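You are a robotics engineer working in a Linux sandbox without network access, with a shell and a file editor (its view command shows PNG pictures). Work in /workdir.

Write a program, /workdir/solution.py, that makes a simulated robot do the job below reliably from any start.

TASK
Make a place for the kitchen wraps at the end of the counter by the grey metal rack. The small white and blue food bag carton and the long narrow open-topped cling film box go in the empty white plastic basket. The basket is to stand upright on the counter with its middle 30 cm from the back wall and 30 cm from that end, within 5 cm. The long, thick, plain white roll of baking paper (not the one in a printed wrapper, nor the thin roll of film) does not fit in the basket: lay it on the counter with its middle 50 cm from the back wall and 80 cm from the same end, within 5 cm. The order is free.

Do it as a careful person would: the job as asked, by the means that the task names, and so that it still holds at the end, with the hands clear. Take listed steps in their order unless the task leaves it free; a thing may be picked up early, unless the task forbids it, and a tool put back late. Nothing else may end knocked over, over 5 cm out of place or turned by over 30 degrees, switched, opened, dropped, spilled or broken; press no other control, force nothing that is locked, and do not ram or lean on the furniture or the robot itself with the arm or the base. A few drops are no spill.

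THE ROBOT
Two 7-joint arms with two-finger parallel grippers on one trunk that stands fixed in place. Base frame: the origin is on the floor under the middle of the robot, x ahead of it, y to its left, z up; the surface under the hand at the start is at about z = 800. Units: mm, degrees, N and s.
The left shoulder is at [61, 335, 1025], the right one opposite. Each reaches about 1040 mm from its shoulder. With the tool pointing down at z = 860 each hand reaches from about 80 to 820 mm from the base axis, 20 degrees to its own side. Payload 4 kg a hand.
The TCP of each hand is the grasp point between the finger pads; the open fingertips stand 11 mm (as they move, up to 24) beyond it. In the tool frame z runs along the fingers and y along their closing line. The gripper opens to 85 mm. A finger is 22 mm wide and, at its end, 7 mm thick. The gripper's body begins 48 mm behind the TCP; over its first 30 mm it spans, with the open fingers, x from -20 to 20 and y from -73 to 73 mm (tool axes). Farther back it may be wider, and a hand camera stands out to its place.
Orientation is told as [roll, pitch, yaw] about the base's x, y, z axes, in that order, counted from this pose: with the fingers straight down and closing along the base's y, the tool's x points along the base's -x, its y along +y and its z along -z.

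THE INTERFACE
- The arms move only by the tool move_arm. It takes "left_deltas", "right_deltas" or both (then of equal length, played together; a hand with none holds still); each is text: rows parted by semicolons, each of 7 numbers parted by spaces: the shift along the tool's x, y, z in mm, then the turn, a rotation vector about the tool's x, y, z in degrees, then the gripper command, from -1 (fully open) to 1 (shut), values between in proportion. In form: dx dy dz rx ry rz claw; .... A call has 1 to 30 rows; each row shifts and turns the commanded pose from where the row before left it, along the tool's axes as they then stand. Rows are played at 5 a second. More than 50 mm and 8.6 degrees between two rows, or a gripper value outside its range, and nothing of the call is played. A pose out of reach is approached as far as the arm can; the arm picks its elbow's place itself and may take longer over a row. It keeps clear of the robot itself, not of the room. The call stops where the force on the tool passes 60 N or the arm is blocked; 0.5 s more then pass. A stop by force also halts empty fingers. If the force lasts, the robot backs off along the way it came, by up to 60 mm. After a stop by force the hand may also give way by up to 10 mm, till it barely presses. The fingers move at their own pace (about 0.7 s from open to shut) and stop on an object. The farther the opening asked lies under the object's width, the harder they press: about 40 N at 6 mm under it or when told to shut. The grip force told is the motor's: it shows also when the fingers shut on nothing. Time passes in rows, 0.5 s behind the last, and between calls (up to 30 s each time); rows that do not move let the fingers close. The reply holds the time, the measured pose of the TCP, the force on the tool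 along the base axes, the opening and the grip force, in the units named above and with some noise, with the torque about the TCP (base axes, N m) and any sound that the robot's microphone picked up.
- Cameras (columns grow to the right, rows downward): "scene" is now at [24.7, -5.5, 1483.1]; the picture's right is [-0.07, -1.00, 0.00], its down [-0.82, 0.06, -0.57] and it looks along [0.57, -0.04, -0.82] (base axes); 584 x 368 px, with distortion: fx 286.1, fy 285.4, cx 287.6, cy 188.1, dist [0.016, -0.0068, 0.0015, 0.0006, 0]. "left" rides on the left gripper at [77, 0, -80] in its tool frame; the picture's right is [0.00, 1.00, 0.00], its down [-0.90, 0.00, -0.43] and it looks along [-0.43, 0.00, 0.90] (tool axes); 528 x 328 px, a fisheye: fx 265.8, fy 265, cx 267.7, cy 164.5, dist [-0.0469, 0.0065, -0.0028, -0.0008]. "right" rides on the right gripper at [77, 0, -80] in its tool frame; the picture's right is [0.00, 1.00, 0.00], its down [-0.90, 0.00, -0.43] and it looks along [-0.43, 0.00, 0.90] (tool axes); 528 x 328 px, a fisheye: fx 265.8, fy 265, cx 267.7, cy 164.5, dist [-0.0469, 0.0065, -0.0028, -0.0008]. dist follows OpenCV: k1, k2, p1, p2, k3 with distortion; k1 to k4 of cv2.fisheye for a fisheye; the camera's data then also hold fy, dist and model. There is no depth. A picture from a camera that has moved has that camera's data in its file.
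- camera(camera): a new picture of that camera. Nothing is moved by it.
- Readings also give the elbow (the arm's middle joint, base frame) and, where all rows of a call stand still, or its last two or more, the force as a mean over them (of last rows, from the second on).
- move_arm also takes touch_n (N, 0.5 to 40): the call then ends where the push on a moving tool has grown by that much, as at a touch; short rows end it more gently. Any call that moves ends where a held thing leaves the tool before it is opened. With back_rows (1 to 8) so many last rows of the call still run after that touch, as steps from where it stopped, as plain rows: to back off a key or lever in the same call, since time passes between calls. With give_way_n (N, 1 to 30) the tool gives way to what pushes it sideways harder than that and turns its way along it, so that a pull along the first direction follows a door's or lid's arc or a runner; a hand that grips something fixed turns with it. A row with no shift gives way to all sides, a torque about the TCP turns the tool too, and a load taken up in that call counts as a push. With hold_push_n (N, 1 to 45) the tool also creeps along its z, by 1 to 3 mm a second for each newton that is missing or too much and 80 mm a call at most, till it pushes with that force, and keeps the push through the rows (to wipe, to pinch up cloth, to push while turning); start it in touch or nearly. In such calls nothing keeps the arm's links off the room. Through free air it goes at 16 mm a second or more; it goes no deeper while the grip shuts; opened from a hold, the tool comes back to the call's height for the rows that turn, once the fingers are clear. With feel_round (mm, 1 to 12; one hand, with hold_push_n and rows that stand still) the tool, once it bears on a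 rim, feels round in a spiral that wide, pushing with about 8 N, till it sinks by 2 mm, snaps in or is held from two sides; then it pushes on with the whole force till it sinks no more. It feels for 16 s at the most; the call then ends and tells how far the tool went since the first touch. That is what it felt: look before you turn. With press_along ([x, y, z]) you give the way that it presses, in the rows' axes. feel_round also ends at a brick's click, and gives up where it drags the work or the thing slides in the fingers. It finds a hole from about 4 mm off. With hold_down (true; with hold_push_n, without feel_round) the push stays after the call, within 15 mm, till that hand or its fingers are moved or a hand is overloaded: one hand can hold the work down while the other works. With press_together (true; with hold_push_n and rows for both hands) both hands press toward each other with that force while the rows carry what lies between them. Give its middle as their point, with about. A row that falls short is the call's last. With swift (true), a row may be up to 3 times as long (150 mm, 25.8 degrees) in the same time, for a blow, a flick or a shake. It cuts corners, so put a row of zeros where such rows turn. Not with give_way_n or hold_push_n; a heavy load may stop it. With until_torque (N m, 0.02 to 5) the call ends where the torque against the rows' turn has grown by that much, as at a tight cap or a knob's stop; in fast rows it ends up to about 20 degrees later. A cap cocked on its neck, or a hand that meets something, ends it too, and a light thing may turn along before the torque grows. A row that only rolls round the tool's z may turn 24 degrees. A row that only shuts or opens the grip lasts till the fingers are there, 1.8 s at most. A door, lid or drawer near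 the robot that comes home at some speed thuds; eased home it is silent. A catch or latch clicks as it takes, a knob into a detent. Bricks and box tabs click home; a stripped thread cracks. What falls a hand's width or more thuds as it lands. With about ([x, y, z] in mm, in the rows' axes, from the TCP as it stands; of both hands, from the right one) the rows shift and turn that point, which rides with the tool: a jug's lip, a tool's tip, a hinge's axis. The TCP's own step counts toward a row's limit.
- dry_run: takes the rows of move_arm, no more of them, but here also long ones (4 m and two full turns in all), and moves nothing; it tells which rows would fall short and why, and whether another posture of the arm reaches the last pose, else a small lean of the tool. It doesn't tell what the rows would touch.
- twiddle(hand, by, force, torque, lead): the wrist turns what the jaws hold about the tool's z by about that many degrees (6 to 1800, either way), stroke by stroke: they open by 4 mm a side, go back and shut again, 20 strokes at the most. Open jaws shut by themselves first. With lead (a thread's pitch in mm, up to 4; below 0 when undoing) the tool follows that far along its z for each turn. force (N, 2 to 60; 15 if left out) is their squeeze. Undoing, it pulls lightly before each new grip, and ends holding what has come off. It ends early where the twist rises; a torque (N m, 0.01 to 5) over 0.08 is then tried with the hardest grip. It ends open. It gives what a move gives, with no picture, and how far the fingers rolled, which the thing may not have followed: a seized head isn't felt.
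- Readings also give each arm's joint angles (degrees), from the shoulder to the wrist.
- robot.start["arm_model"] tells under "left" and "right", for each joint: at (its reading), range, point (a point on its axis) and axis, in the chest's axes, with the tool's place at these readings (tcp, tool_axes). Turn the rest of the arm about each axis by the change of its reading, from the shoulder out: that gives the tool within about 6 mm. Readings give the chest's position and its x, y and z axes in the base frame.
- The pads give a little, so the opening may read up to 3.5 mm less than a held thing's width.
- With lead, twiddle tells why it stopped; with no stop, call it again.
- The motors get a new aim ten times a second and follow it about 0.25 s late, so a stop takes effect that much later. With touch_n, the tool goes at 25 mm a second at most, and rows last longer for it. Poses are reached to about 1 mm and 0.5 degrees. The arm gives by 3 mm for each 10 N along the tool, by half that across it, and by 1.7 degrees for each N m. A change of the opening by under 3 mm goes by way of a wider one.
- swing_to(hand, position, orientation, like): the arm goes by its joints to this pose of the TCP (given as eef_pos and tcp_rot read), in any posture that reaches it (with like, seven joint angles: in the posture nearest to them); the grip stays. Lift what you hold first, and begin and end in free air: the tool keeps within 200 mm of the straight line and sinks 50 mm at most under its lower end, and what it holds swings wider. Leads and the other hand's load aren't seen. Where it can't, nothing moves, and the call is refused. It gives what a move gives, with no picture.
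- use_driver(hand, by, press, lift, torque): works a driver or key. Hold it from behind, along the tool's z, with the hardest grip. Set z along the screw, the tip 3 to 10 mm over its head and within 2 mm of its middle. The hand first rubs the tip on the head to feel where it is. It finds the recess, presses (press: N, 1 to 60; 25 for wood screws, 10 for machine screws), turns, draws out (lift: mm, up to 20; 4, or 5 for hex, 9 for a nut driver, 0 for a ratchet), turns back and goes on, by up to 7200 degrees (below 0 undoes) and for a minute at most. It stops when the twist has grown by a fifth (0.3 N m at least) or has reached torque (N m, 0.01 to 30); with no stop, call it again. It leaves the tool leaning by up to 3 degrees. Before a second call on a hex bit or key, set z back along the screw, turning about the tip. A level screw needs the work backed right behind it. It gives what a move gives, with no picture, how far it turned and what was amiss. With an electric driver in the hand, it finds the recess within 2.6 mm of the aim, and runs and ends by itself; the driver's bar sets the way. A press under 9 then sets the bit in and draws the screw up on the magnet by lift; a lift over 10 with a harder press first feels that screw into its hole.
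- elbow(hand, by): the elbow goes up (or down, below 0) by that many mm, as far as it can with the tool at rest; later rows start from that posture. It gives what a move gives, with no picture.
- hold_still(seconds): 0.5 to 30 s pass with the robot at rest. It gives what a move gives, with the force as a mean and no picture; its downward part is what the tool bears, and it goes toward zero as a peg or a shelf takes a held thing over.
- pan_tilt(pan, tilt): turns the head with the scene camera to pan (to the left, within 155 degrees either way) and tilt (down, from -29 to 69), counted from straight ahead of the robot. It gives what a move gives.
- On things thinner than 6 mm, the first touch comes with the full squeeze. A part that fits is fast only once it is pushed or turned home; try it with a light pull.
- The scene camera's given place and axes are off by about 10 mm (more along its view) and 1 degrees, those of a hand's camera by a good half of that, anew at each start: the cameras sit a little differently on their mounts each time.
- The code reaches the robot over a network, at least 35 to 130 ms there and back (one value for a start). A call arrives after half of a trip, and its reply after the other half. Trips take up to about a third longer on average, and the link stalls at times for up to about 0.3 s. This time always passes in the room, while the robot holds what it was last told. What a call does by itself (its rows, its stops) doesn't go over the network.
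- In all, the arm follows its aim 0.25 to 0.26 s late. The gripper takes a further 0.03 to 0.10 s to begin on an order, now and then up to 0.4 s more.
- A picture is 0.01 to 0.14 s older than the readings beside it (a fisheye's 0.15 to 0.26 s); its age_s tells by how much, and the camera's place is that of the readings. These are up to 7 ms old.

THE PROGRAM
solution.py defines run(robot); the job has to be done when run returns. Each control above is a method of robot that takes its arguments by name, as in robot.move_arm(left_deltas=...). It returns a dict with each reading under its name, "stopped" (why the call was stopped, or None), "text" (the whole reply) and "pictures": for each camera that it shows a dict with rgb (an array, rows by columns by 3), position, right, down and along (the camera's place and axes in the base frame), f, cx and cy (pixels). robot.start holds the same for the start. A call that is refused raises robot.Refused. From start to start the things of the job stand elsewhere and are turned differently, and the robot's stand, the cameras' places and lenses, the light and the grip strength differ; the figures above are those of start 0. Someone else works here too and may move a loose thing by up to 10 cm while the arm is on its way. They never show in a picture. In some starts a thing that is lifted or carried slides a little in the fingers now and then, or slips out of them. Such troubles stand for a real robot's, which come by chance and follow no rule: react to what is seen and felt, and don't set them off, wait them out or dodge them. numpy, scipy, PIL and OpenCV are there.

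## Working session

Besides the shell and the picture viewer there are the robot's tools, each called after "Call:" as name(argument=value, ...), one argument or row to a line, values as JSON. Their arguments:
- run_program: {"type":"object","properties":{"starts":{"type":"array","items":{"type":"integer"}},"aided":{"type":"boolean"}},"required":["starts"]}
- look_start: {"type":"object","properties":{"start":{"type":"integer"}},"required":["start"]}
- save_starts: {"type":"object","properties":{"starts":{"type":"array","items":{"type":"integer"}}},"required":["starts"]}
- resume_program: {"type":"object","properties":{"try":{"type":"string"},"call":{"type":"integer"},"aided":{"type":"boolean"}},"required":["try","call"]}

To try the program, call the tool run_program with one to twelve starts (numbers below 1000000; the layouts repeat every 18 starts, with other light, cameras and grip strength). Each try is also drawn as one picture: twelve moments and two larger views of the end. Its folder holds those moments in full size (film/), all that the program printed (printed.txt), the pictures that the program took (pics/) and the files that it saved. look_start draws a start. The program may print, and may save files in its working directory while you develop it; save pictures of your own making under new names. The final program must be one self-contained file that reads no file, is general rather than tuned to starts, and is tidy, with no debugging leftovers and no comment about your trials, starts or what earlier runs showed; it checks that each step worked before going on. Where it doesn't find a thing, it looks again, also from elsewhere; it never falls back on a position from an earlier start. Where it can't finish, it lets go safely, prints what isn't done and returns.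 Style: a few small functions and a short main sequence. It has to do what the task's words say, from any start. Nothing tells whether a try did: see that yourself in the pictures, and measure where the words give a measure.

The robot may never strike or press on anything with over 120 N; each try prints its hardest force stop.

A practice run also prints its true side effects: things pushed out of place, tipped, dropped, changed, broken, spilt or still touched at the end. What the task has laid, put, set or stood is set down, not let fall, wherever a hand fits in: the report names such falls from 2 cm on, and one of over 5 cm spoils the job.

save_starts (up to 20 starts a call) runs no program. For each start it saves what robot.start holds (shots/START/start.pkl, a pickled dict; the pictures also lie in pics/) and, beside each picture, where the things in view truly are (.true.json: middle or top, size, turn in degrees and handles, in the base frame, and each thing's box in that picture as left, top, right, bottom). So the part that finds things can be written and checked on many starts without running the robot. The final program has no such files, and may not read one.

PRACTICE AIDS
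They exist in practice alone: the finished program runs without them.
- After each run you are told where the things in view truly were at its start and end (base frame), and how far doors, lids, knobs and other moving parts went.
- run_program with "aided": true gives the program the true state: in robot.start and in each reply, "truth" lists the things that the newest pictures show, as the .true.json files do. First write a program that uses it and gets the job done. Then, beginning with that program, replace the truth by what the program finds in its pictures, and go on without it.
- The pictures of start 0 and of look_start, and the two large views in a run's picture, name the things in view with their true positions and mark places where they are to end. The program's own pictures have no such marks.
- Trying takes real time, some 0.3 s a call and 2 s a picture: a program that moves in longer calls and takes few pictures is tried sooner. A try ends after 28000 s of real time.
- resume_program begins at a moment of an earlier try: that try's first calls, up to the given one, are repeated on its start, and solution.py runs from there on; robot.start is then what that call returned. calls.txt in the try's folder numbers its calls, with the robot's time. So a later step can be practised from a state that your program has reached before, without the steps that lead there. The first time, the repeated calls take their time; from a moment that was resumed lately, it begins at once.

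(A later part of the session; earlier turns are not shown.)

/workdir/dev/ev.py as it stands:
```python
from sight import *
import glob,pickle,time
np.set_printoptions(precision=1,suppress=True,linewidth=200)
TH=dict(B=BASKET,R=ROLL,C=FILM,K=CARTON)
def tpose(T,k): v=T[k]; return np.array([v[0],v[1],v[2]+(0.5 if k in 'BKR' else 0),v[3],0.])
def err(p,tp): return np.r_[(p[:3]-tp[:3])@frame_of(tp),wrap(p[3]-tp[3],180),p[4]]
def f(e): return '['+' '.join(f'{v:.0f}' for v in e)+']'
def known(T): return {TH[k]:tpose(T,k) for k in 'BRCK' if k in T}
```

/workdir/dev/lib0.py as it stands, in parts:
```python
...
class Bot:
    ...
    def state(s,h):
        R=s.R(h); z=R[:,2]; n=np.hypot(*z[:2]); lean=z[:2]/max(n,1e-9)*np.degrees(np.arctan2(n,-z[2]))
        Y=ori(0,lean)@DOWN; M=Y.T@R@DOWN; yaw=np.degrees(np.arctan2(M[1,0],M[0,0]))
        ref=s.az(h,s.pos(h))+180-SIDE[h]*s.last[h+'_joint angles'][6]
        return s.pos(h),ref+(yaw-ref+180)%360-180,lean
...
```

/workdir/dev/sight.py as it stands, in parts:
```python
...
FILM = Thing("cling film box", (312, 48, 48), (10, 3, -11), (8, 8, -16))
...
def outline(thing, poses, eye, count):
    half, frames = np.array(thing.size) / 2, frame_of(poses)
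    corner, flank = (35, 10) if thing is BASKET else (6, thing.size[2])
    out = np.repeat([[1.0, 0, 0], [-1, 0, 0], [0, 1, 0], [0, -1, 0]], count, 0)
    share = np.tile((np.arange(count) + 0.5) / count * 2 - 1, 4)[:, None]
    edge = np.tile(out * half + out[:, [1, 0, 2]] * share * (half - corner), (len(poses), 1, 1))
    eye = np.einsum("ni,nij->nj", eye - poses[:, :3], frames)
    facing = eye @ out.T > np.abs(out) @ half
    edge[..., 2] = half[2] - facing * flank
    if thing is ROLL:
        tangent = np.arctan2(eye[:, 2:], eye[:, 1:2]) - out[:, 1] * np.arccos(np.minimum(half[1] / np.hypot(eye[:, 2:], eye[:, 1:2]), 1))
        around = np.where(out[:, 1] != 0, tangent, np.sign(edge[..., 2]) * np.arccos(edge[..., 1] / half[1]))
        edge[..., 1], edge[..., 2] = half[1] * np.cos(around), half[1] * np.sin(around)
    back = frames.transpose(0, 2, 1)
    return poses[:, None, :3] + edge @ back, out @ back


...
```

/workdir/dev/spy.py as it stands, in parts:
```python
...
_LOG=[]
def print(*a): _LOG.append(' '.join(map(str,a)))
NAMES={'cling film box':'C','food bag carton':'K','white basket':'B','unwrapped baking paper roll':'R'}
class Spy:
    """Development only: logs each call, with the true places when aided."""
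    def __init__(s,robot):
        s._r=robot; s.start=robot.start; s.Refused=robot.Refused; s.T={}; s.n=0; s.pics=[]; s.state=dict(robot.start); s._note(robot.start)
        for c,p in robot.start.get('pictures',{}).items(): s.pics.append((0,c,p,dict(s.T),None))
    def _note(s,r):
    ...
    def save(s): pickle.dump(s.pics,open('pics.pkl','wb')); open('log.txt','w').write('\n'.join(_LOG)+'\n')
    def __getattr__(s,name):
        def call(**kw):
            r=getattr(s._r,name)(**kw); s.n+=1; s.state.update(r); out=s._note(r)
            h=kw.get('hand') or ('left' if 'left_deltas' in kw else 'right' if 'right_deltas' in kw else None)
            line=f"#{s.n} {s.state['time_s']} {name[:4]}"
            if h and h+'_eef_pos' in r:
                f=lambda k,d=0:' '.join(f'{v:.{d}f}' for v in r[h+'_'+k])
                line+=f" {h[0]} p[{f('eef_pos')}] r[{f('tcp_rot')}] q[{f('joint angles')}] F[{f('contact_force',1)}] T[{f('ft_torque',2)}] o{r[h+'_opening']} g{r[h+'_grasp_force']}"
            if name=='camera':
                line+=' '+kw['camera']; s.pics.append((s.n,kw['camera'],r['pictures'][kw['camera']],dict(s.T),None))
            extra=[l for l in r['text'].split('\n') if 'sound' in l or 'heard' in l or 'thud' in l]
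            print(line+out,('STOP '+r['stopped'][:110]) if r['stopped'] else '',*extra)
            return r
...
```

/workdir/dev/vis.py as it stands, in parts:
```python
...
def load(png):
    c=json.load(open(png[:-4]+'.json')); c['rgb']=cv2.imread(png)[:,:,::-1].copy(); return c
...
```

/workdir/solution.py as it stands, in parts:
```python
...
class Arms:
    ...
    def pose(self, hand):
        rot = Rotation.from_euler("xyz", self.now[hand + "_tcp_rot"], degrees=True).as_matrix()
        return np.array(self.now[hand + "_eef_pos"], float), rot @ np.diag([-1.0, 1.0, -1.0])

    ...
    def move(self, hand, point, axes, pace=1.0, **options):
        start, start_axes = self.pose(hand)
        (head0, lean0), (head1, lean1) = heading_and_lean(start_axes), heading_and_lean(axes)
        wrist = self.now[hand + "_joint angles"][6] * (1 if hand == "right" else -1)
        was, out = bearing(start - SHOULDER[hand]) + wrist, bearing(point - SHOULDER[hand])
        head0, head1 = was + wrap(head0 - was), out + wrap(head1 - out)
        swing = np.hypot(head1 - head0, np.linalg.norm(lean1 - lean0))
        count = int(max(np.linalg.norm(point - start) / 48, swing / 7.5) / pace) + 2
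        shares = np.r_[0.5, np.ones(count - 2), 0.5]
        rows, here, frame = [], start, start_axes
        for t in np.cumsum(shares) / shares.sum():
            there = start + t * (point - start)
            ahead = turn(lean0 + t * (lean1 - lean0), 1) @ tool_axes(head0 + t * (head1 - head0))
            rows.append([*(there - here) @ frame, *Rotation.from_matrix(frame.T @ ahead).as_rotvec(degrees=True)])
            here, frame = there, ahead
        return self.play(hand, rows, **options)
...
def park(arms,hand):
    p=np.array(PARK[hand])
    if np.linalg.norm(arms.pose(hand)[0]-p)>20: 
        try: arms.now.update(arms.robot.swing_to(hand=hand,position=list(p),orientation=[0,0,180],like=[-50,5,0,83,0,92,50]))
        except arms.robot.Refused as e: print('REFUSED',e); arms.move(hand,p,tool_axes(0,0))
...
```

```bash
cd /workdir/dev; cat > main.py <<'EOF'
"""Puts the cling film box and the food bag carton in the basket, slides the basket
to the end of the counter and lays the baking paper roll beside it.

A pose is (x, y, z, yaw, slope) of a thing's middle in the base frame; `axes` is a
matrix whose columns are the tool's axes. Units: mm, degrees, N.
"""
import itertools
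from dataclasses import dataclass

import cv2
import numpy as np
from scipy.optimize import least_squares
from scipy.spatial.transform import Rotation


@dataclass(frozen=True)
class Thing:
    name: str
    size: tuple
    on_counter: tuple  # weights of log red, green and blue that make it stand out from the counter
    on_basket: tuple = (0, 0, 0)  # and from the basket
    printed: float = 0.0  # how much print speaks for it, or against it
    squeeze: float = 14.0


BASKET = Thing("basket", (385, 275, 115), (0, -5, 8))
ROLL = Thing("baking paper roll", (360, 51, 51), (0, 2, 0), (5, 5, -9), printed=-0.3)
FILM_BOX = Thing("cling film box", (312, 48, 48), (10, 3, -11), (8, 8, -16))
CARTON = Thing("food bag carton", (184, 64, 53), (-4, 4, 2), (-10, 24, -12), printed=0.3, squeeze=6.0)
ORDER = (FILM_BOX, CARTON, BASKET, ROLL)
FROM_WALL_AND_END = {BASKET: (300, 300), ROLL: (500, 800)}

TOP, UPSTAND = 800.0, 56.0
RIM, RIM_WIDTH, BASKET_FLOOR, BASKET_FLARE = TOP + BASKET.size[2], 16.0, TOP + 6, 18.0
GLIMPSED, CLEAR = 0.45, 0.7  # scores of an outline that may be a thing, and of one that surely is

HANDS = ("left", "right")
SHOULDER = {"left": np.array([61.0, 332, 1025]), "right": np.array([61.0, -332, 1025])}
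PARK = {"left": np.array([260.0, 600, 1150]), "right": np.array([260.0, -540, 1150])}
LOOKOUTS = (("left", 380, 420), ("left", 680, 230), ("right", 720, -420), ("right", 700, -80))
UPPER_ARM, FOREARM, HAND, REACH, OPEN = 421.0, 314.0, 310.0, 718.0, 85.0
CAMERA, CAMERA_TILT = np.array([77.0, 0, -80]), 25.0
UP = np.array([0.0, 0, 1])


class Trouble(Exception):
    """A step did not work."""


# Geometry

def turn(axis, degrees):
    return Rotation.from_rotvec(np.multiply(axis, degrees), degrees=True).as_matrix()


def wrap(degrees, period=360.0):
    return (degrees + period / 2) % period - period / 2


def bearing(vector):
    return np.degrees(np.arctan2(vector[1], vector[0]))


def frame_of(pose):
    return Rotation.from_euler("ZY", pose[..., 3:], degrees=True).as_matrix()


def outside(thing, pose, points):
    """How far points lie outside a thing's ground plan; below zero within it."""
    local = np.abs((points[..., :2] - pose[:2]) @ turn(UP, pose[3])[:2, :2])
    return np.maximum(local[..., 0] - thing.size[0] / 2, local[..., 1] - thing.size[1] / 2)


def tool_axes(heading, pitch=0.0, lean=0.0):
    """Fingers down and camera toward `heading`, then pitched that way and leaned sideways."""
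    return turn(UP, heading) @ turn((1, 0, 0), lean) @ turn((0, -1, 0), pitch) @ np.diag([1.0, -1, -1])


def heading_and_tilt(axes):
    """Splits tool axes into a heading and the rotation vector that tilts them off the vertical."""
    across = np.cross(-UP, axes[:, 2])
    tilt = across / (np.linalg.norm(across) + 1e-9) * np.degrees(np.arccos(min(1.0, -axes[2, 2])))
    return bearing(turn(tilt, -1) @ axes[:, 0]), tilt


def strain(hand, point, axes):
    """How awkward a tool pose is for the arm with its elbow up; infinite where it is out of reach."""
    arm = point - HAND * axes[:, 2] - SHOULDER[hand]
    span = np.linalg.norm(arm)
    if not 270 < span <= REACH:
        return np.inf
    side = np.cross(arm, UP) / np.hypot(*arm[:2])
    rise = np.degrees(np.arccos((UPPER_ARM**2 + span**2 - FOREARM**2) / (2 * UPPER_ARM * span)))
    forearm = (arm - turn(side, rise) @ arm * UPPER_ARM / span) / FOREARM
    bend = np.degrees(np.arccos(forearm @ axes[:, 2]))
    twist = bearing((axes[:, 2] @ np.cross(forearm, side), axes[:, 2] @ side))
    spin = bearing(forearm @ axes)
    across_body = max(0.0, -np.sign(SHOULDER[hand][1]) * arm[1] - 0.5 * arm[0])
    if not 12 < bend < 112 or abs(twist) > 110 or abs(spin) > 160 or across_body > 400:
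        return np.inf
    return ((across_body / 250) ** 2 + ((span - 530) / 200) ** 4 + ((bend - 65) / 50) ** 4
            + (twist / 90) ** 2 + (spin / 150) ** 4)


def tilt_to_reach(hand, point, axes, pivot):
    """Tilts a tool pose about `pivot`, toward the shoulder, until the arm is long enough."""
    out = pivot - SHOULDER[hand]
    step = turn(np.cross(out, UP) / np.hypot(*out[:2]), 1)
    for _ in range(50):
        if np.linalg.norm(point - HAND * axes[:, 2] - SHOULDER[hand]) <= REACH:
            break
        point, axes = pivot + step @ (point - pivot), step @ axes
    return point, axes


# Moving

class Arms:
    def __init__(self, robot):
        self.robot, self.now = robot, dict(robot.start)
        self.opening = dict.fromkeys(HANDS, OPEN)

    def tool(self, hand):
        rotation = Rotation.from_euler("xyz", self.now[hand + "_tcp_rot"], degrees=True).as_matrix()
        return np.array(self.now[hand + "_eef_pos"], float), rotation @ np.diag([-1.0, 1, -1])

    def holds(self, hand):
        return self.now[hand + "_grasp_force"] > 2 and self.now[hand + "_opening"] > 3

    def play(self, hand, rows, **options):
        claw = 1 - 2 * self.opening[hand] / OPEN
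        for first in range(0, len(rows), 30):
            text = ";".join(" ".join(f"{value:.3f}" for value in (*row, claw)) for row in rows[first:first + 30])
            self.now.update(self.robot.move_arm(**{hand + "_deltas": text}, **options))
            if self.now["stopped"]:
                break

    def grip(self, hand, opening):
        self.opening[hand] = min(opening, OPEN)
        self.play(hand, [np.zeros(6)])
        return self.now[hand + "_grasp_force"]

    def move(self, hand, point, axes, pace=1.0, **options):
        """Goes in a straight line, turning the way the wrist allows; returns how far short it ended."""
        start, frame = self.tool(hand)
        (heading0, tilt0), (heading1, tilt1) = heading_and_tilt(frame), heading_and_tilt(axes)
        wrist = self.now[hand + "_joint angles"][6] * (1 if hand == "right" else -1)
        wound, slack = bearing(start - SHOULDER[hand]) + wrist, bearing(point - SHOULDER[hand])
        heading0, heading1 = wound + wrap(heading0 - wound), slack + wrap(heading1 - slack)
        swing = np.hypot(heading1 - heading0, np.linalg.norm(tilt1 - tilt0))
        shares = np.r_[0.5, np.ones(int(max(np.linalg.norm(point - start) / 48, swing / 7.5) / pace)), 0.5]
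        rows, here = [], start
        for share in np.cumsum(shares) / shares.sum():
            there = start + share * (point - start)
            ahead = turn(tilt0 + share * (tilt1 - tilt0), 1) @ tool_axes(heading0 + share * (heading1 - heading0))
            rows.append([*(there - here) @ frame, *Rotation.from_matrix(frame.T @ ahead).as_rotvec(degrees=True)])
            here, frame = there, ahead
        self.play(hand, rows, **options)
        return np.linalg.norm(self.tool(hand)[0] - point)

    def hover(self, hand, point, axes, height, pace=1.0):
        """Goes above a tool pose, tilting the tool where the arm needs that; returns how far short it ended."""
        above = np.r_[point[:2], height]
        return self.move(hand, *tilt_to_reach(hand, above, axes, above), pace)

    def let_go(self, hand):
        """Opens the fingers just enough and draws them up over everything."""
        self.grip(hand, max(self.now[hand + "_opening"] + 10, 55))
        point, axes = self.tool(hand)
        self.hover(hand, point, axes, max(point[2], RIM + 70))

    def park(self, hand):
        if np.linalg.norm(self.tool(hand)[0] - PARK[hand]) < 20:
            return
        try:
            self.now.update(self.robot.swing_to(hand=hand, position=PARK[hand].tolist(), orientation=[0, 0, 180],
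                                                like=[-50, 5, 0, 83, 0, 92, 50]))
        except self.robot.Refused:
            self.move(hand, PARK[hand], tool_axes(0))


# Seeing

class View:
    """A picture and where it was taken from. `mount` corrects the camera's place: a shift, then a turn."""

    def __init__(self, camera, picture, mount):
        self.camera, self.picture = camera, picture
        self.colour = np.log(cv2.GaussianBlur(np.asarray(picture["rgb"], np.float32), (0, 0), 0.7) + 12)
        self.remount(mount)

    def remount(self, mount):
        given = np.array([self.picture[key] for key in ("right", "down", "along")], float).T
        self.eye = self.picture["position"] + given @ mount[:3]
        self.axes = given @ turn(mount[3:], 1)

    def project(self, points):
        """The points' pixels, and whether those are in the picture and clear of the fingers."""
        picture, k = self.picture, self.picture["dist"]
        x, y, z = np.moveaxis((points - self.eye) @ self.axes, -1, 0)
        if picture["model"] == "fisheye":
            off = np.sqrt(x * x + y * y) + 1e-6
            angle = np.arctan2(off, z)
            scale = angle * np.polyval([*k[::-1], 1], angle**2) / off
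            u, v = x * scale, y * scale
            clear = (angle < 1.0) & ~((v > 0.15) & (abs(u) > 0.27))
        else:
            x, y = x / np.maximum(z, 1), y / np.maximum(z, 1)
            r2 = x * x + y * y
            scale = np.polyval([k[4], k[1], k[0], 1], r2) + 2 * k[2] * y + 2 * k[3] * x
            u, v, clear = x * scale + k[3] * r2, y * scale + k[2] * r2, r2 < 2.5
        u, v = u * picture["f"] + picture["cx"], v * picture["fy"] + picture["cy"]
        rows, columns = self.colour.shape[:2]
        return np.stack([u, v], -1), clear & (u > 1) & (v > 1) & (u < columns - 2) & (v < rows - 2)

    def sample(self, points):
        pixels, seen = self.project(points)
        return cv2.remap(self.colour, pixels.astype(np.float32), None, cv2.INTER_LINEAR), seen


def outline(thing, poses, eye, count):
    """For each pose, `count` points on each side of the thing's silhouette, and their outward directions."""
    half, frames = np.array(thing.size) / 2, frame_of(poses)
    corner, flank = (35, 10) if thing is BASKET else (6, thing.size[2])
    out = np.repeat([[1.0, 0, 0], [-1, 0, 0], [0, 1, 0], [0, -1, 0]], count, 0)
    share = np.tile((np.arange(count) + 0.5) / count * 2 - 1, 4)[:, None]
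    edge = np.tile(out * half + out[:, [1, 0, 2]] * share * (half - corner), (len(poses), 1, 1))
    eye = np.einsum("ni,nij->nj", eye - poses[:, :3], frames)
    edge[..., 2] = half[2] - (eye @ out.T > np.abs(out) @ half) * flank
    if thing is ROLL:
        y, z = eye[:, 1:2], eye[:, 2:]
        tangent = np.arctan2(z, y) - out[:, 1] * np.arccos(np.minimum(half[1] / np.hypot(y, z), 1))
        around = np.where(out[:, 1] != 0, tangent, np.sign(edge[..., 2]) * np.arccos(edge[..., 1] / half[1]))
        edge[..., 1], edge[..., 2] = half[1] * np.cos(around), half[1] * np.sin(around)
    back = frames.transpose(0, 2, 1)
    return poses[:, None, :3] + edge @ back, out @ back


def match(views, thing, poses, known, gap, count, needed=None):
    """Scores poses, up to about 1, by the contrast `gap` to either side of the outline.

    The four sides count alike; one of which fewer than `needed` points show counts for less.
    """
    votes = shown = 0
    for view in views:
        edge, out = outline(thing, poses, view.eye, count)
        (core, _), (inner, seen), (outer, also) = (view.sample(edge + step * out) for step in (-20, -gap, gap))
        seen, contrast = seen & also, (inner - outer) @ np.float32(thing.on_counter)
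        if thing is not BASKET and BASKET in known:
            sight = view.eye - edge
            past_rim = outside(BASKET, known[BASKET], edge + sight * (RIM - edge[..., 2:]) / sight[..., 2:])
            within = outside(BASKET, known[BASKET], edge) < -RIM_WIDTH
            seen &= (edge[..., 2] > RIM) | np.where(within, past_rim < -RIM_WIDTH, past_rim > gap)
            contrast = np.where(past_rim < 0, (inner - outer) @ np.float32(thing.on_basket), contrast)
        blue = (core[..., 1] - core[..., 0]).reshape(-1, 4, count)
        print_shows = np.tanh(15 * np.abs(blue - blue.mean(2, keepdims=True)))
        seen = seen.reshape(blue.shape)
        votes = votes + ((np.tanh(contrast).reshape(blue.shape) + thing.printed * print_shows) * seen).sum(2)
        shown = shown + seen.sum(2)
    taken = sum((outside(other, pose, poses) < 0) & (abs(poses[:, 2] - pose[2]) < 25)
                for other, pose in known.items() if other is not thing and BASKET not in (thing, other))
    return (votes / np.maximum(shown, needed or count)).mean(1) - taken


def fit(views, thing, guess, spread, known, tries=5000):
    """The best score and pose within `spread` of a guess, sought from coarse to fine."""
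    random, guess, spread = np.random.default_rng(0), np.array(guess, float), np.array(spread, float)
    poses = guess + spread * random.uniform(-1, 1, (tries, 5))
    for gap, count, keep in ((14, 4, 200), (10, 5, 100), (7, 6, 50), (5, 8, 30), (4, 10, 20), (3, 12, 10),
                             (2.5, 16, 10), (2.5, 16, 1)):
        batches = np.array_split(poses, len(poses) // 2000 + 1)
        scores = np.concatenate([match(views, thing, batch, known, gap, count) for batch in batches])
        best = poses[np.argsort(-scores)[:keep]]
        steps = random.normal(size=(keep * 20, 5)) * (gap - 1.5) * (0.7, 0.7, 0.7, 0.3, 0.3)
        poses = np.r_[best, np.clip(np.repeat(best, 20, 0) + steps, guess - spread, guess + spread)]
    return scores.max(), best[0]


def rim_pixels(view, guess):
    """Pixels on the outer edge of the basket's rim, and the direction across it (zero where it is hidden)."""
    pose = fit([view], BASKET, guess, (60, 60, 35, 6, 3), {})[1]
    (edge,), (out,) = outline(BASKET, pose[None], view.eye, 24)
    offsets = np.arange(-6, 6.1, 0.5)
    colour, seen = view.sample(edge[:, None] + offsets[:, None] * out[:, None])
    fall = np.maximum(-np.gradient(np.exp(colour[..., 2]), axis=1), 1e-6) ** 4
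    edge = edge + (fall @ offsets / fall.sum(1))[:, None] * out
    pixels = view.project(edge)[0]
    along = view.project(edge + np.cross(out, UP))[0] - pixels
    return pixels, along[:, ::-1] * (1, -1) / np.linalg.norm(along, axis=1, keepdims=True) * seen.all(1)[:, None]


def fit_mounts(views, basket):
    """Camera corrections that make all views agree on the basket's rim, and the worst view's misfit in pixels."""
    rims = [rim_pixels(view, basket) for view in views]

    def mounts(values):
        return dict(zip(("scene", *HANDS), values[3:].reshape(3, 6) * (6, 6, 6, 0.6, 0.6, 0.6)))

    def misfits(values):
        pose = np.array([[*basket[:2] + values[:2], (TOP + RIM) / 2, basket[3] + values[2], 0]])
        for view, (pixels, across) in zip(views, rims):
            view.remount(mounts(values)[view.camera])
            yield ((view.project(outline(BASKET, pose, view.eye, 24)[0][0])[0] - pixels) * across).sum(1)

    best = least_squares(lambda values: np.concatenate([*misfits(values), values[3:] / 2]), np.zeros(21),
                         loss="soft_l1", f_scale=0.3).x
    return mounts(best), max(np.quantile(np.abs(misfit), 0.7) for misfit in misfits(best))


def find_border(views, line, out):
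    """Pushes a line of points along `out` to where the dark counter ends; returns one of them, or None."""
    points, scores = line + np.arange(700.0)[:, None, None] * out, 0
    for view in views:
        beyond, seen = view.sample(points + 4 * out)
        before = np.max([view.sample(points - back * out)[0] for back in (4, 30, 60, 90)], 0)
        scores = scores + (np.tanh(3 * (beyond - before).mean(-1)) * seen).mean(1)
    return points[np.argmax(scores), 0] if scores.max() > 0.4 else None


class Scene:
    """What is known of the counter and the things on it, and the looking that keeps it up to date."""

    def __init__(self, arms):
        self.arms, self.robot = arms, arms.robot
        self.mounts = dict.fromkeys(("scene", *HANDS), np.zeros(6))
        self.sidesteps = itertools.cycle((0, 1, -1))
        self.poses, self.set_down = {}, set()
        self.wall = self.end = None

    def snap(self, camera):
        self.arms.now.update(self.robot.hold_still(seconds=0.5))  # pictures lag, so the arm has to be at rest
        return View(camera, self.robot.camera(camera=camera)["pictures"][camera], self.mounts[camera])

    def look(self, hand, target, heading, distance=380):
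        """A view straight down on a place, from one hand, with the other out of the way."""
        self.arms.park("left" if hand == "right" else "right")
        self.arms.opening[hand] = OPEN
        target, axes = np.array(target[:3], float), tool_axes(heading, CAMERA_TILT)
        self.arms.move(hand, *tilt_to_reach(hand, target + distance * UP - axes @ CAMERA, axes, target))
        return self.snap(hand)

    def overview(self):
        for hand in HANDS:
            self.arms.park(hand)
        return self.snap("scene")

    def calibrate(self):
        """Finds the basket and learns from its rim how the cameras really sit."""
        for pan in (0, -15, 15):
            self.robot.pan_tilt(pan=pan, tilt=52)
            views = [self.overview()]
            score, basket = fit(views, BASKET, (600, 0, (TOP + RIM) / 2, 0, 0), (400, 700, 25, 100, 0), {}, 100000)
            if score > GLIMPSED:
                basket[2] = (TOP + RIM) / 2
                views += [self.look(hand, basket, heading + pan) for hand in ("right", "left") for heading in (-60, 60)]
                mounts, misfit = fit_mounts(views, basket)
                if misfit < 1.0:
                    self.mounts, self.poses[BASKET] = mounts, basket
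                    return
        raise Trouble("the basket was not seen clearly")

    def find_corner(self, views):
        for heading in (0, -30, -60):
            wall = find_border(views, np.linspace((650, -500, TOP + UPSTAND), (650, 0, TOP + UPSTAND)), np.r_[1, 0, 0])
            if wall is not None:
                line = np.linspace((wall[0] - 500, -300, TOP), (wall[0] - 50, -300, TOP))
                end = find_border(views, line, np.r_[0, -1, 0])
                if end is not None:
                    return wall[0], end[1]
            views = [self.look("right", (760, -480, TOP), heading, 450), self.overview()]
        raise Trouble("the back wall and the end of the counter were not seen")

    def search(self, views, thing):
        """Seeks a thing on the counter and in the basket; failing that, propped on something."""
        half, found = thing.size[2] / 2, []
        found.append(fit(views, thing, (self.wall - 400, self.end + 750, TOP + half, 0, 0), (370, 650, 0, 100, 0),
                         self.poses, 40000))
        if thing is not BASKET and BASKET in self.poses:
            x, y = self.poses[BASKET][:2]
            found.append(fit(views, thing, (x, y, BASKET_FLOOR + half, 0, 0), (100, 100, 0, 100, 0), self.poses))
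            score, pose = max(found, key=lambda result: result[0])
            if score < CLEAR:
                for guess, spread, tries in ((pose + (0, 0, 30, 0, 0), (50, 50, 30, 15, 30), 5000),
                                             ((x, y, TOP + 85, 0, 0), (300, 300, 60, 100, 70), 100000)):
                    score, pose = fit(views, thing, guess, spread, self.poses, tries)
                    found.append((score - 0.08, pose))
        return max(found, key=lambda result: result[0])

    def survey(self):
        """Finds all things anew, from other places than the time before, and leaves the hands parked."""
        aside = next(self.sidesteps)
        lookouts = LOOKOUTS + ((("right", *self.poses[BASKET][:2]),) if BASKET in self.poses else ())
        views = [self.look(hand, (x, y + 50 * aside, TOP), 25 * aside, 470) for hand, x, y in lookouts]
        views.append(self.overview())
        if self.wall is None:
            self.wall, self.end = self.find_corner(views)
        self.poses = {}
        for thing in (BASKET, ROLL, FILM_BOX, CARTON):
            score, pose = self.search(views, thing)
            if score > GLIMPSED:
                self.poses[thing] = pose

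    def refit(self, thing, *views):
        """Measures a thing again near where it was; returns how far it has moved."""
        before = self.poses[thing]
        score, pose = fit(views, thing, before, (120, 120, 0, 30, 0), self.poses)
        if score < GLIMPSED:
            raise Trouble(f"the {thing.name} is not where it was")
        self.poses[thing] = pose
        return np.linalg.norm(pose - before)

    def clash(self, points, but=None):
        """How deep points would sink, in sum, into the counter, the wall or a thing, coming from above."""
        surface = np.where(points[:, 0] > self.wall - 25, np.inf, TOP)
        for thing, pose in self.poses.items():
            depth = -outside(thing, pose, points)
            top = pose[2] + thing.size[2] / 2
            if thing is BASKET:
                top = top - np.maximum(depth - RIM_WIDTH, 0) / np.tan(np.radians(BASKET_FLARE))
            surface = np.where((depth > -3) & (thing is not but), np.maximum(surface, top), surface)
        return np.clip(surface - points[:, 2], 0, 30).sum()

    def goal(self, thing):
        from_wall, from_end = FROM_WALL_AND_END[thing]
        return np.array([self.wall - from_wall, self.end + from_end])

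    def is_done(self, thing):
        if thing not in self.set_down or not {thing, BASKET} <= self.poses.keys():
            return False
        pose = self.poses[thing]
        if thing in FROM_WALL_AND_END:
            return np.linalg.norm(pose[:2] - self.goal(thing)) < 25
        return outside(BASKET, self.poses[BASKET], pose) < -50 and pose[2] < RIM - 60


# Planning

def hand_hull(opening):
    """Points on the outside of the fingers, the knuckles, the camera and the wrist, in the tool's frame."""
    jaw = opening / 2
    ribs = ((11, jaw, 16), (11, jaw, -5), (11, jaw + 7, 16), (11, jaw + 16, -28), (20, 73, -48))
    points = [(x * a, y * b, z) for x, y, z in ribs for a in (-1, 1) for b in (-1, 1)]
    return np.array(points + [(100, -25, -70), (100, 25, -70), (-45, 0, -100)])


def grasp_on(pose, flip, pitch, lean=0, shift=0):
    """The tool pose with the jaws across a thing's middle."""
    frame = frame_of(pose)
    return pose[:3] + frame @ (0, shift, 7 + 0.4 * abs(lean)), frame @ tool_axes(flip, pitch, lean)


def cheapest(options):
    return min(options, key=lambda option: option[0])


def ways_to_take(scene, thing, hand, pitch):
    """Yields (cost, point, axes, opening)."""
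    for flip, lean, shift, opening in itertools.product((0, 180), (0, -12, 12, -24, 24), (0, -5, 5, -10, 10),
                                                        (OPEN, thing.size[1] + 14)):
        point, axes = grasp_on(scene.poses[thing], flip, pitch, lean, shift)
        cost = strain(hand, point + 25 * UP, axes) + abs(lean) / 3 + abs(shift) / 10 + (OPEN - opening) / 20
        yield cost + scene.clash(point + hand_hull(opening) @ axes.T) / 5, point, axes, opening


def ways_to_put(scene, thing, hand, pitch):
    """Yields (cost, point, axes, the thing's pose)."""
    if thing is ROLL:
        yaw = scene.poses[ROLL][3]
        places = [(abs(spin) / 30, np.r_[scene.goal(ROLL), TOP, yaw + spin, 0]) for spin in range(-80, 81, 20)]
    else:
        basket = scene.poses[BASKET]
        places = [(abs(side) / 20, np.r_[basket[:2] + side * frame_of(basket)[:2, 1], BASKET_FLOOR, basket[3], 0])
                  for side in (-37, 37, -48, 48)]
    underside = np.array(list(itertools.product((-0.45, 0, 0.45), (-0.5, 0.5), (-0.5,)))) * thing.size
    for (cost, place), flip in itertools.product(places, (0, 180)):
        pose = place + (0, 0, thing.size[2] / 2, 0, 0)
        point, axes = grasp_on(pose, flip, pitch)
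        hull = np.r_[point + hand_hull(thing.size[1] + 4) @ axes.T, pose[:3] + underside @ frame_of(pose).T]
        cost += strain(hand, point, axes) + strain(hand, point + 120 * UP, axes)
        yield cost + scene.clash(hull, but=thing) / 20, point, axes, pose


def choose_hold(scene, thing):
    """The hand and the pitch that suit both taking a thing and putting it in its place."""
    cost, hand, pitch = cheapest(
        (cheapest(ways_to_take(scene, thing, hand, pitch))[0] + cheapest(ways_to_put(scene, thing, hand, pitch))[0]
         + ((pitch - 20) / 25) ** 2, hand, pitch) for hand in HANDS for pitch in range(-10, 51, 10))
    if cost == np.inf:
        raise Trouble(f"the {thing.name} is out of reach")
    return hand, pitch


def ways_to_hold_rim(basket, shift):
    """Yields (cost, hand, point, axes); pulling the basket costs less than pushing it."""
    for hand, side, flip, pitch in itertools.product(HANDS, range(4), (1, -1), (0, 15, 30)):
        out = turn(UP, basket[3] + 90 * side)[:, 0]
        point = np.r_[basket[:2], RIM - 17] + out * (BASKET.size[side % 2] / 2 - 13)
        axes = tool_axes(basket[3] + 90 * (side + flip), pitch, BASKET_FLARE * flip)
        cost = sum(strain(hand, point + way, axes) for way in (0, -70 * axes[:, 2], shift))
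        yield cost - out @ shift / (np.linalg.norm(shift) + 1), hand, point, axes


def ways_to_slide(scene, shift):
    """Yields (cost, the shift up to the bend) for ways with one bend past the things on the counter."""
    basket = scene.poses[BASKET]
    spines = [pose[:3] + np.linspace(-0.5, 0.5, 9)[:, None] * thing.size[0] * frame_of(pose)[:, 0]
              for thing, pose in scene.poses.items() if outside(BASKET, basket, pose) > -RIM_WIDTH]
    for share in itertools.product(np.linspace(0, 1, 11), repeat=2):
        bend = shift * (*share, 0)
        way = np.r_[np.linspace(0 * bend, bend, 10), np.linspace(bend, shift, 10)][:, None]
        nearest = min((outside(BASKET, basket, spine - way[2:]).min() for spine in spines), default=np.inf)
        yield np.linalg.norm(bend) + np.linalg.norm(shift - bend) + 10 * max(25 - nearest, 0), bend


# The steps of the job

def take(arms, scene, thing):
    """Closes a hand on a thing; returns the hand and its pitch."""
    for _ in range(3):
        hand, pitch = choose_hold(scene, thing)
        axes = cheapest(ways_to_take(scene, thing, hand, pitch))[2]
        if scene.refit(thing, scene.look(hand, scene.poses[thing], heading_and_tilt(axes)[0], 345)) < 15:
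            break
    cost, point, axes, arms.opening[hand] = cheapest(ways_to_take(scene, thing, hand, pitch))
    if cost == np.inf or arms.hover(hand, point, axes, max(point[2] + 60, RIM + 40)) > 10:
        raise Trouble(f"the hand did not get above the {thing.name}")
    if arms.move(hand, point, axes, touch_n=10) > 14:
        raise Trouble(f"the fingers did not get down beside the {thing.name}")
    for opening in np.arange(thing.size[1] - 3, 35, -1.5):
        if arms.grip(hand, opening) > thing.squeeze:
            break
    if not arms.holds(hand):
        raise Trouble(f"the fingers missed the {thing.name}")
    return hand, pitch


def lower(arms, hand, point, axes):
    """Lowers what is held until it bears on something; returns whether that was at the height expected."""
    return arms.move(hand, point - 10 * UP, axes, touch_n=3) < 28 and arms.holds(hand)


def carry(arms, scene, thing):
    """Takes a thing to its place and sets it down; where that fails, sets it back."""
    hand, pitch = take(arms, scene, thing)
    scene.set_down.discard(thing)
    origin = arms.tool(hand)
    clear_way = thing is ROLL and scene.is_done(BASKET)
    height = origin[0][2] + (35 if clear_way else 140)

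    def travel(point, axes):
        if arms.hover(hand, point, axes, height, pace=0.7) > 10 or not arms.holds(hand):
            raise Trouble(f"the {thing.name} " + ("got stuck" if arms.holds(hand) else "slipped out"))

    try:
        travel(*origin)
        for _ in range(3):
            travel(*cheapest(ways_to_put(scene, thing, hand, pitch))[1:3])
            if thing is ROLL or scene.refit(BASKET, scene.snap(hand), scene.snap("scene")) < 8:
                break
        _, point, axes, pose = cheapest(ways_to_put(scene, thing, hand, pitch))
        if not lower(arms, hand, point, axes):
            raise Trouble(f"the {thing.name} did not get down to its place")
    except Trouble:
        if arms.holds(hand):
            travel(*arms.tool(hand))
            travel(*origin)
            lower(arms, hand, *origin)
        raise
    arms.let_go(hand)
    scene.set_down.add(thing)
    scene.poses[thing] = pose
    view = scene.look(hand, pose, heading_and_tilt(axes)[0])
    if thing is not ROLL:
        scene.refit(BASKET, view)
    scene.refit(thing, view)


def slide_basket(arms, scene):
    """Takes the basket by its rim and slides it over the counter to its place."""
    def still_to_go():
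        return np.r_[scene.goal(BASKET) - scene.poses[BASKET][:2], 0]

    def measure(hand):
        scene.refit(BASKET, scene.look(hand, scene.poses[BASKET], wrap(scene.poses[BASKET][3], 180), 400))

    measure(cheapest(ways_to_hold_rim(scene.poses[BASKET], still_to_go()))[1])
    cost, hand, point, axes = cheapest(ways_to_hold_rim(scene.poses[BASKET], still_to_go()))
    arms.opening[hand] = 55
    if cost == np.inf or arms.move(hand, point - 70 * axes[:, 2], axes) > 10 or arms.move(hand, point, axes, touch_n=6) > 8:
        raise Trouble("the fingers did not get round the basket's rim")
    arms.grip(hand, 0)
    if not arms.holds(hand):
        raise Trouble("the fingers missed the basket's rim")
    scene.refit(BASKET, scene.snap(hand), scene.snap("scene"))
    shift = still_to_go()
    for way in (3 * UP, cheapest(ways_to_slide(scene, shift))[1] + 3 * UP, shift + 3 * UP, shift):
        if arms.move(hand, point + way, axes, pace=0.4) > 20 or not arms.holds(hand):
            raise Trouble("the basket did not follow the hand")
    arms.let_go(hand)
    scene.set_down.add(BASKET)
    for thing in scene.set_down - {ROLL} & scene.poses.keys():
        scene.poses[thing][:3] += shift
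    measure(hand)


def attempt(arms, scene, thing):
    """One try at bringing a thing to its place; returns whether it was then seen there."""
    try:
        if not {thing, BASKET} <= scene.poses.keys():
            raise Trouble(f"the {thing.name} or the basket was not found")
        if thing is BASKET:
            slide_basket(arms, scene)
        else:
            carry(arms, scene, thing)
        return scene.is_done(thing)
    except (Trouble, arms.robot.Refused) as trouble:
        print(f"Looking again: {trouble}.")
        for hand in HANDS:
            if arms.tool(hand)[0][2] < PARK[hand][2] - 20:
                arms.let_go(hand)
        return False


def run(robot):
    arms = Arms(robot)
    scene = Scene(arms)
    tries_left = dict.fromkeys(ORDER, 5)
    try:
        scene.calibrate()
        scene.survey()
        while to_do := [thing for thing in ORDER if tries_left[thing] and not scene.is_done(thing)]:
            for thing in to_do:
                tries_left[thing] -= 1
                if not attempt(arms, scene, thing):
                    break
            scene.survey()
    except (Trouble, robot.Refused) as trouble:
        print(f"Giving up: {trouble}.")
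    undone = [thing.name for thing in ORDER if not scene.is_done(thing)]
    print("Not in place: " + ", ".join(undone) + "." if undone else "Everything is in place.")
EOF
cat > foot.py <<'EOF'

_run=run
def _f(p): return '['+' '.join(f'{v:.0f}' for v in np.ravel(p))+']'
def _wrap(owner,name,show):
    get=(lambda:owner[name]) if isinstance(owner,dict) else (lambda:getattr(owner,name)); old=get()
    def new(*a,**k):
        r=old(*a,**k); print('  ',name.upper(),show(a,r)); return r
    owner.__setitem__(name,new) if isinstance(owner,dict) else setattr(owner,name,new)
_K={BASKET:'B',ROLL:'R',FILM_BOX:'C',CARTON:'K'}
def run(robot):
    import time,traceback; t0=time.process_time()
    spy=Spy(robot)
    for t in robot.start.get('truth',[]):
        if t['name']=='counter end': spy.T['W']=(t['top'][0]+320,t['top'][1]-250)
    def showfit(a,r):
        s=f'{_K[a[1]]} n{len(a[0])} {_f(a[3])} {r[0]:.2f} {_f(r[1])}'; v=spy.T.get(_K[a[1]])
        if v: s+=' err'+_f(np.r_[(r[1][:3]-v[:3])@turn(UP,v[3]),wrap(r[1][3]-v[3],180)])
        return s
    def showmounts(a,r): pickle.dump(r[0],open('mounts.pkl','wb')); return f'{r[1]:.2f} '+str({k:v.round(1).tolist() for k,v in r[0].items()})
    g=globals(); _wrap(g,'fit',showfit); _wrap(g,'fit_mounts',showmounts); _wrap(g,'choose_hold',lambda a,r:r)
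    _wrap(Scene,'find_corner',lambda a,r:f"{_f(r)} {spy.T.get('W')}")
    try: (globals().get('test') or _run)(spy)
    except Exception: _LOG.append('Crash '+traceback.format_exc())
    spy.save()
    builtins.print(*[l for l in _LOG if l[0] not in '# '],f"t={spy.state['time_s']:.0f} cpu={time.process_time()-t0:.0f}")
EOF
cat > build.sh <<'EOF'
#!/bin/sh
cd /workdir; cat dev/main.py dev/spy.py dev/foot.py $1 > solution.py; python3 -c "import ast;ast.parse(open('solution.py').read())"
EOF
chmod +x build.sh; sed -i 's/^from sight import \*/from main import *\nFILM=FILM_BOX/' ev.py
cat > t11.py <<'EOF'
from ev import *
L=pickle.load(open('layouts.pkl','rb'))
class A: robot=None
for s,T in L.items():
    sc=Scene(A); sc.wall,sc.end=T['W']; sc.poses=known(T); line=f'{s}'; t=time.time()
    for th in ORDER:
        if th is BASKET:
            shift=np.r_[sc.goal(BASKET)-sc.poses[BASKET][:2],0]; c,h,p,a=cheapest(ways_to_hold_rim(sc.poses[BASKET],shift)); c2,b=cheapest(ways_to_slide(sc,shift))
            line+=f' | B {h[0]} {c:.1f} {f(p[:2]-sc.poses[BASKET][:2])} bend {f(b[:2])} of {f(shift[:2])} +{c2-np.linalg.norm(shift):.0f}'
            for k in (BASKET,FILM,CARTON): sc.poses[k][:3]+=shift
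            continue
        h,pitch=choose_hold(sc,th); c,p,a,o=cheapest(ways_to_take(sc,th,h,pitch)); c2,p2,a2,pose=cheapest(ways_to_put(sc,th,h,pitch))
        line+=f' | {h[0]} p{pitch} l{np.degrees(np.arcsin(a[2,1])):.0f} o{o:.0f} {c:.1f} {c2:.1f} {np.linalg.norm(pose[:2]-sc.poses[BASKET][:2]):.0f}'
        sc.poses[th]=pose
    print(line,f'{time.time()-t:.1f}s')
EOF
python3 t11.py
```

```text
0 | l p0 l0 o85 0.1 3.3 37 | r p30 l0 o85 0.9 5.1 37 | B r 1.3 [0 -124] bend [76 -88] of [252 -292] +-0 | l p10 l0 o85 0.3 0.2 539 1.4s
1 | l p10 l0 o85 0.2 2.2 37 | l p10 l-24 o85 9.1 2.2 37 | B r 4.6 [-124 -13] bend [67 -389] of [333 -486] +89 | l p10 l0 o85 0.4 0.4 539 1.4s
2 | l p10 l0 o85 1.4 2.4 37 | r p10 l0 o85 0.1 2.4 37 | B r 1.2 [-16 -179] bend [278 -394] of [278 -394] +0 | l p10 l0 o85 0.2 0.5 539 1.4s
3 | l p10 l0 o85 1.4 3.3 37 | r p10 l0 o85 0.1 2.4 37 | B r 4.3 [-111 57] bend [107 -144] of [267 -361] +-0 | l p10 l0 o85 0.1 0.6 539 1.4s
4 | l p0 l0 o85 0.3 2.4 37 | l p10 l0 o85 0.4 2.3 37 | B r 4.3 [0 -180] bend [0 -0] of [341 -400] +0 | l p10 l0 o85 0.0 0.3 539 1.4s
5 | l p10 l0 o85 0.5 2.4 37 | r p10 l0 o85 0.6 2.0 37 | B r 2.8 [-25 -178] bend [0 -0] of [297 -357] +0 | l p20 l0 o85 0.4 0.8 539 1.4s
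6 | l p-10 l0 o85 0.9 2.8 37 | l p20 l0 o85 1.4 2.4 37 | B r -0.0 [-19 -179] bend [0 -0] of [201 -378] +0 | l p10 l0 o85 0.1 0.5 539 1.4s
7 | l p10 l0 o85 0.2 2.8 37 | r p10 l0 o85 0.5 2.1 37 | B r 0.5 [0 -180] bend [0 -164] of [250 -328] +66 | l p10 l0 o85 0.6 0.5 539 1.0s
8 | l p0 l0 o85 1.0 2.1 37 | l p30 l0 o85 0.7 5.0 37 | B r 0.1 [-4 -124] bend [84 -120] of [281 -399] +-0 | l p10 l0 o85 0.3 0.3 539 0.9s
9 | l p10 l0 o85 2.6 3.0 37 | r p10 l0 o85 0.1 2.4 37 | B r 1.4 [0 -180] bend [0 -0] of [298 -338] +0 | l p0 l0 o85 0.1 0.1 539 1.1s
10 | l p0 l0 o85 0.0 2.3 37 | l p30 l0 o85 0.6 5.2 37 | B r -0.1 [-19 -123] bend [0 -0] of [231 -322] +0 | l p10 l0 o85 0.0 0.3 539 1.0s
11 | l p10 l0 o85 1.2 2.3 37 | r p30 l0 o85 0.8 3.3 37 | B r 1.4 [-0 -180] bend [0 -361] of [242 -401] +138 | l p10 l0 o85 0.3 0.2 539 1.0s
12 | l p10 l0 o85 1.4 3.4 37 | r p20 l0 o85 0.4 3.5 37 | B r 0.2 [-19 -123] bend [0 -0] of [214 -358] +0 | l p10 l0 o85 0.0 0.6 539 1.0s
13 | l p0 l0 o85 0.3 2.2 37 | l p20 l0 o85 0.5 3.2 37 | B r 1.8 [60 -109] bend [0 -0] of [256 -380] +0 | l p10 l0 o85 0.1 0.3 539 1.0s
14 | l p10 l0 o85 0.1 2.2 37 | r p20 l0 o85 0.7 2.3 37 | B r 0.7 [0 -180] bend [25 -32] of [250 -316] +-0 | l p10 l0 o85 0.3 0.1 539 0.9s
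15 | l p10 l0 o85 1.1 2.5 37 | r p30 l0 o85 0.8 3.3 37 | B r 3.7 [-123 -17] bend [0 -0] of [241 -371] +0 | l p10 l0 o85 0.0 0.4 539 1.1s
16 | l p10 l0 o85 0.5 2.1 37 | r p30 l0 o85 0.3 3.2 37 | B r 3.8 [-123 -17] bend [99 -348] of [330 -435] +63 | r p20 l0 o85 0.7 0.6 539 1.0s
17 | l p0 l0 o85 0.5 2.0 37 | l p30 l0 o85 0.5 4.6 37 | B r 0.4 [15 -124] bend [0 -0] of [260 -402] +0 | l p10 l0 o85 0.2 0.3 539 1.0s
```

```bash
cd /workdir/dev; ./build.sh
```

```text
(no output)
```

Call:
run_program(
  starts=[0,1,2],
  aided=true,
)

```text
start 0: the program ran to its end; ended at 721 s after 325 calls; force stops 0; side effects: none; picture: runs/009_start0/film.png
truly, at the start (base frame, mm): food bag carton middle [759.0, -47.0, 826.0], turned 89.0 degrees; white basket top [448.0, -108.0, 804.0], turned 0.0 degrees; cling film box middle [441.0, 444.0, 824.0], turned 19.0 degrees; white basket middle [448.0, -108.0, 857.0], turned 0.0 degrees; counter end top [680.0, -450.0, 800.0], turned -90.0 degrees; unwrapped baking paper roll middle [751.0, 160.0, 825.0], turned -25.0 degrees; black counter top [610.0, 440.0, 800.0], turned -90.0 degrees
truly, at the end (base frame, mm): food bag carton middle [767.0, -46.0, 826.0], turned 87.0 degrees; white basket top [698.0, -400.0, 804.0], turned 1.0 degrees; cling film box middle [697.0, -362.0, 832.0], turned 1.0 degrees; white basket middle [698.0, -400.0, 857.0], turned 1.0 degrees; counter end top [680.0, -450.0, 800.0], turned -90.0 degrees; unwrapped baking paper roll middle [500.0, 104.0, 825.0], turned 3.0 degrees; black counter top [610.0, 440.0, 800.0], turned -90.0 degrees; large folded baking paper sheet middle [447.0, 750.0, 800.0], its own corners [[368.0, 570.0, 800.0], [368.0, 570.0, 800.0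], [367.0, 930.0, 800.0], [367.0, 930.0, 800.0]], 52% lying open
truly, parts that move: kitchen scale tare button slides from 0 (shut) to 2 (open) mm: -0 at the start, -0 to -0 on the way, -0 at the end; carton flap turns from 0 (shut) to 170 (open) degrees: 0 at the start, 0 to 0 on the way, 0 at the end; kettle switch turns from 0 (shut) to 14 (open) degrees: 0 at the start, 0 to 0 on the way, 0 at the end; right wide cupboard door turns from 0 (shut) to 108 (open) degrees: 0 at the start, 0 to 0 on the way, 0 at the end; second drawer slides from 0 (shut) to 595 (open) mm: 0 at the start, 0 to 0 on the way, 0 at the end; third drawer slides from 0 (shut) to 595 (open) mm: 0 at the start, 0 to 0 on the way, 0 at the end
Looking again: the food bag carton did not get down to its place. Looking again: the food bag carton did not get down to its place. Looking again: the food bag carton did not get down to its place. Looking again: the food bag carton did not get down to its place. Looking again: the food bag carton did not get down to its place. Looking again: the fingers did not get down beside the baking paper roll. Not in place: food bag carton. t=721 cpu=104

start 1: the program ran to its end; ended at 682 s after 313 calls; force stops 0; side effects: none; picture: runs/009_start1/film.png
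truly, at the start (base frame, mm): food bag carton middle [843.0, 126.0, 826.0], turned 81.0 degrees; white basket top [417.0, 136.0, 804.0], turned -84.0 degrees; cling film box middle [530.0, 468.0, 824.0], turned -148.0 degrees; white basket middle [417.0, 136.0, 857.0], turned -84.0 degrees; counter end top [730.0, -400.0, 800.0], turned -90.0 degrees; unwrapped baking paper roll middle [697.0, 156.0, 825.0], turned 72.0 degrees; black counter top [660.0, 490.0, 800.0], turned -90.0 degrees
truly, at the end (base frame, mm): food bag carton middle [865.0, 122.0, 826.0], turned 81.0 degrees; white basket top [769.0, -347.0, 804.0], turned -82.0 degrees; cling film box middle [806.0, -341.0, 832.0], turned 98.0 degrees; white basket middle [769.0, -347.0, 857.0], turned -82.0 degrees; counter end top [730.0, -400.0, 800.0], turned -90.0 degrees; unwrapped baking paper roll middle [571.0, 151.0, 825.0], turned 59.0 degrees; black counter top [660.0, 490.0, 800.0], turned -90.0 degrees
truly, parts that move: carton flap turns from 0 (shut) to 170 (open) degrees: 0 at the start, 0 to 0 on the way, 0 at the end; kitchen scale tare button slides from 0 (shut) to 2 (open) mm: -0 at the start, -0 to -0 on the way, -0 at the end; kettle switch turns from 0 (shut) to 14 (open) degrees: 0 at the start, 0 to 0 on the way, 0 at the end; right wide cupboard door turns from 0 (shut) to 108 (open) degrees: 0 at the start, 0 to 0 on the way, 0 at the end; second drawer slides from 0 (shut) to 595 (open) mm: 0 at the start, 0 to 0 on the way, 0 at the end; third drawer slides from 0 (shut) to 595 (open) mm: 0 at the start, 0 to 0 on the way, 0 at the end
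Looking again: the food bag carton did not get down to its place. Looking again: the food bag carton slipped out. Looking again: the food bag carton did not get down to its place. Looking again: the food bag carton slipped out. Looking again: the food bag carton did not get down to its place. Looking again: the baking paper roll slipped out. Not in place: food bag carton. t=682 cpu=99

start 2: the program ran to its end; ended at 804 s after 369 calls; force stops 0; side effects: none; picture: runs/009_start2/film.png
truly, at the start (base frame, mm): food bag carton middle [715.0, -115.0, 826.0], turned -176.0 degrees; white basket top [372.0, -6.0, 804.0], turned -95.0 degrees; cling film box middle [371.0, 356.0, 824.0], turned -136.0 degrees; white basket middle [372.0, -6.0, 857.0], turned -95.0 degrees; counter end top [630.0, -450.0, 800.0], turned -90.0 degrees; unwrapped baking paper roll middle [733.0, 129.0, 825.0], turned -176.0 degrees; black counter top [560.0, 440.0, 800.0], turned -90.0 degrees; carton flap middle [622.0, -122.0, 824.0], turned to 0.0 degrees (shut 0.0, open 170.0)
truly, at the end (base frame, mm): food bag carton middle [656.0, -94.0, 826.0], turned -160.0 degrees; white basket top [648.0, -396.0, 804.0], turned -94.0 degrees; cling film box middle [683.0, -398.0, 833.0], turned -93.0 degrees; white basket middle [648.0, -396.0, 857.0], turned -94.0 degrees; counter end top [630.0, -450.0, 800.0], turned -90.0 degrees; unwrapped baking paper roll middle [452.0, 105.0, 825.0], turned -175.0 degrees; black counter top [560.0, 440.0, 800.0], turned -90.0 degrees; large folded baking paper sheet middle [397.0, 750.0, 800.0], its own corners [[318.0, 570.0, 800.0], [318.0, 570.0, 800.0], [317.0, 930.0, 800.0], [317.0, 930.0, 800.0]],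 52% lying open
truly, parts that move: carton flap turns from 0 (shut) to 170 (open) degrees: 0 at the start, 0 to 0 on the way, 0 at the end; kitchen scale tare button slides from 0 (shut) to 2 (open) mm: -0 at the start, -0 to -0 on the way, -0 at the end; kettle switch turns from 0 (shut) to 14 (open) degrees: 0 at the start, 0 to 0 on the way, 0 at the end; right wide cupboard door turns from 0 (shut) to 108 (open) degrees: 0 at the start, 0 to 0 on the way, 0 at the end; second drawer slides from 0 (shut) to 595 (open) mm: 0 at the start, 0 to 0 on the way, 0 at the end; third drawer slides from 0 (shut) to 595 (open) mm: 0 at the start, 0 to 0 on the way, 0 at the end
Looking again: the cling film box slipped out. Looking again: the food bag carton did not get down to its place. Looking again: the food bag carton slipped out. Looking again: the food bag carton slipped out. Looking again: the food bag carton did not get down to its place. Looking again: the food bag carton did not get down to its place. Looking again: the baking paper roll slipped out. Looking again: the baking paper roll slipped out. Not in place: food bag carton. t=804 cpu=124
```

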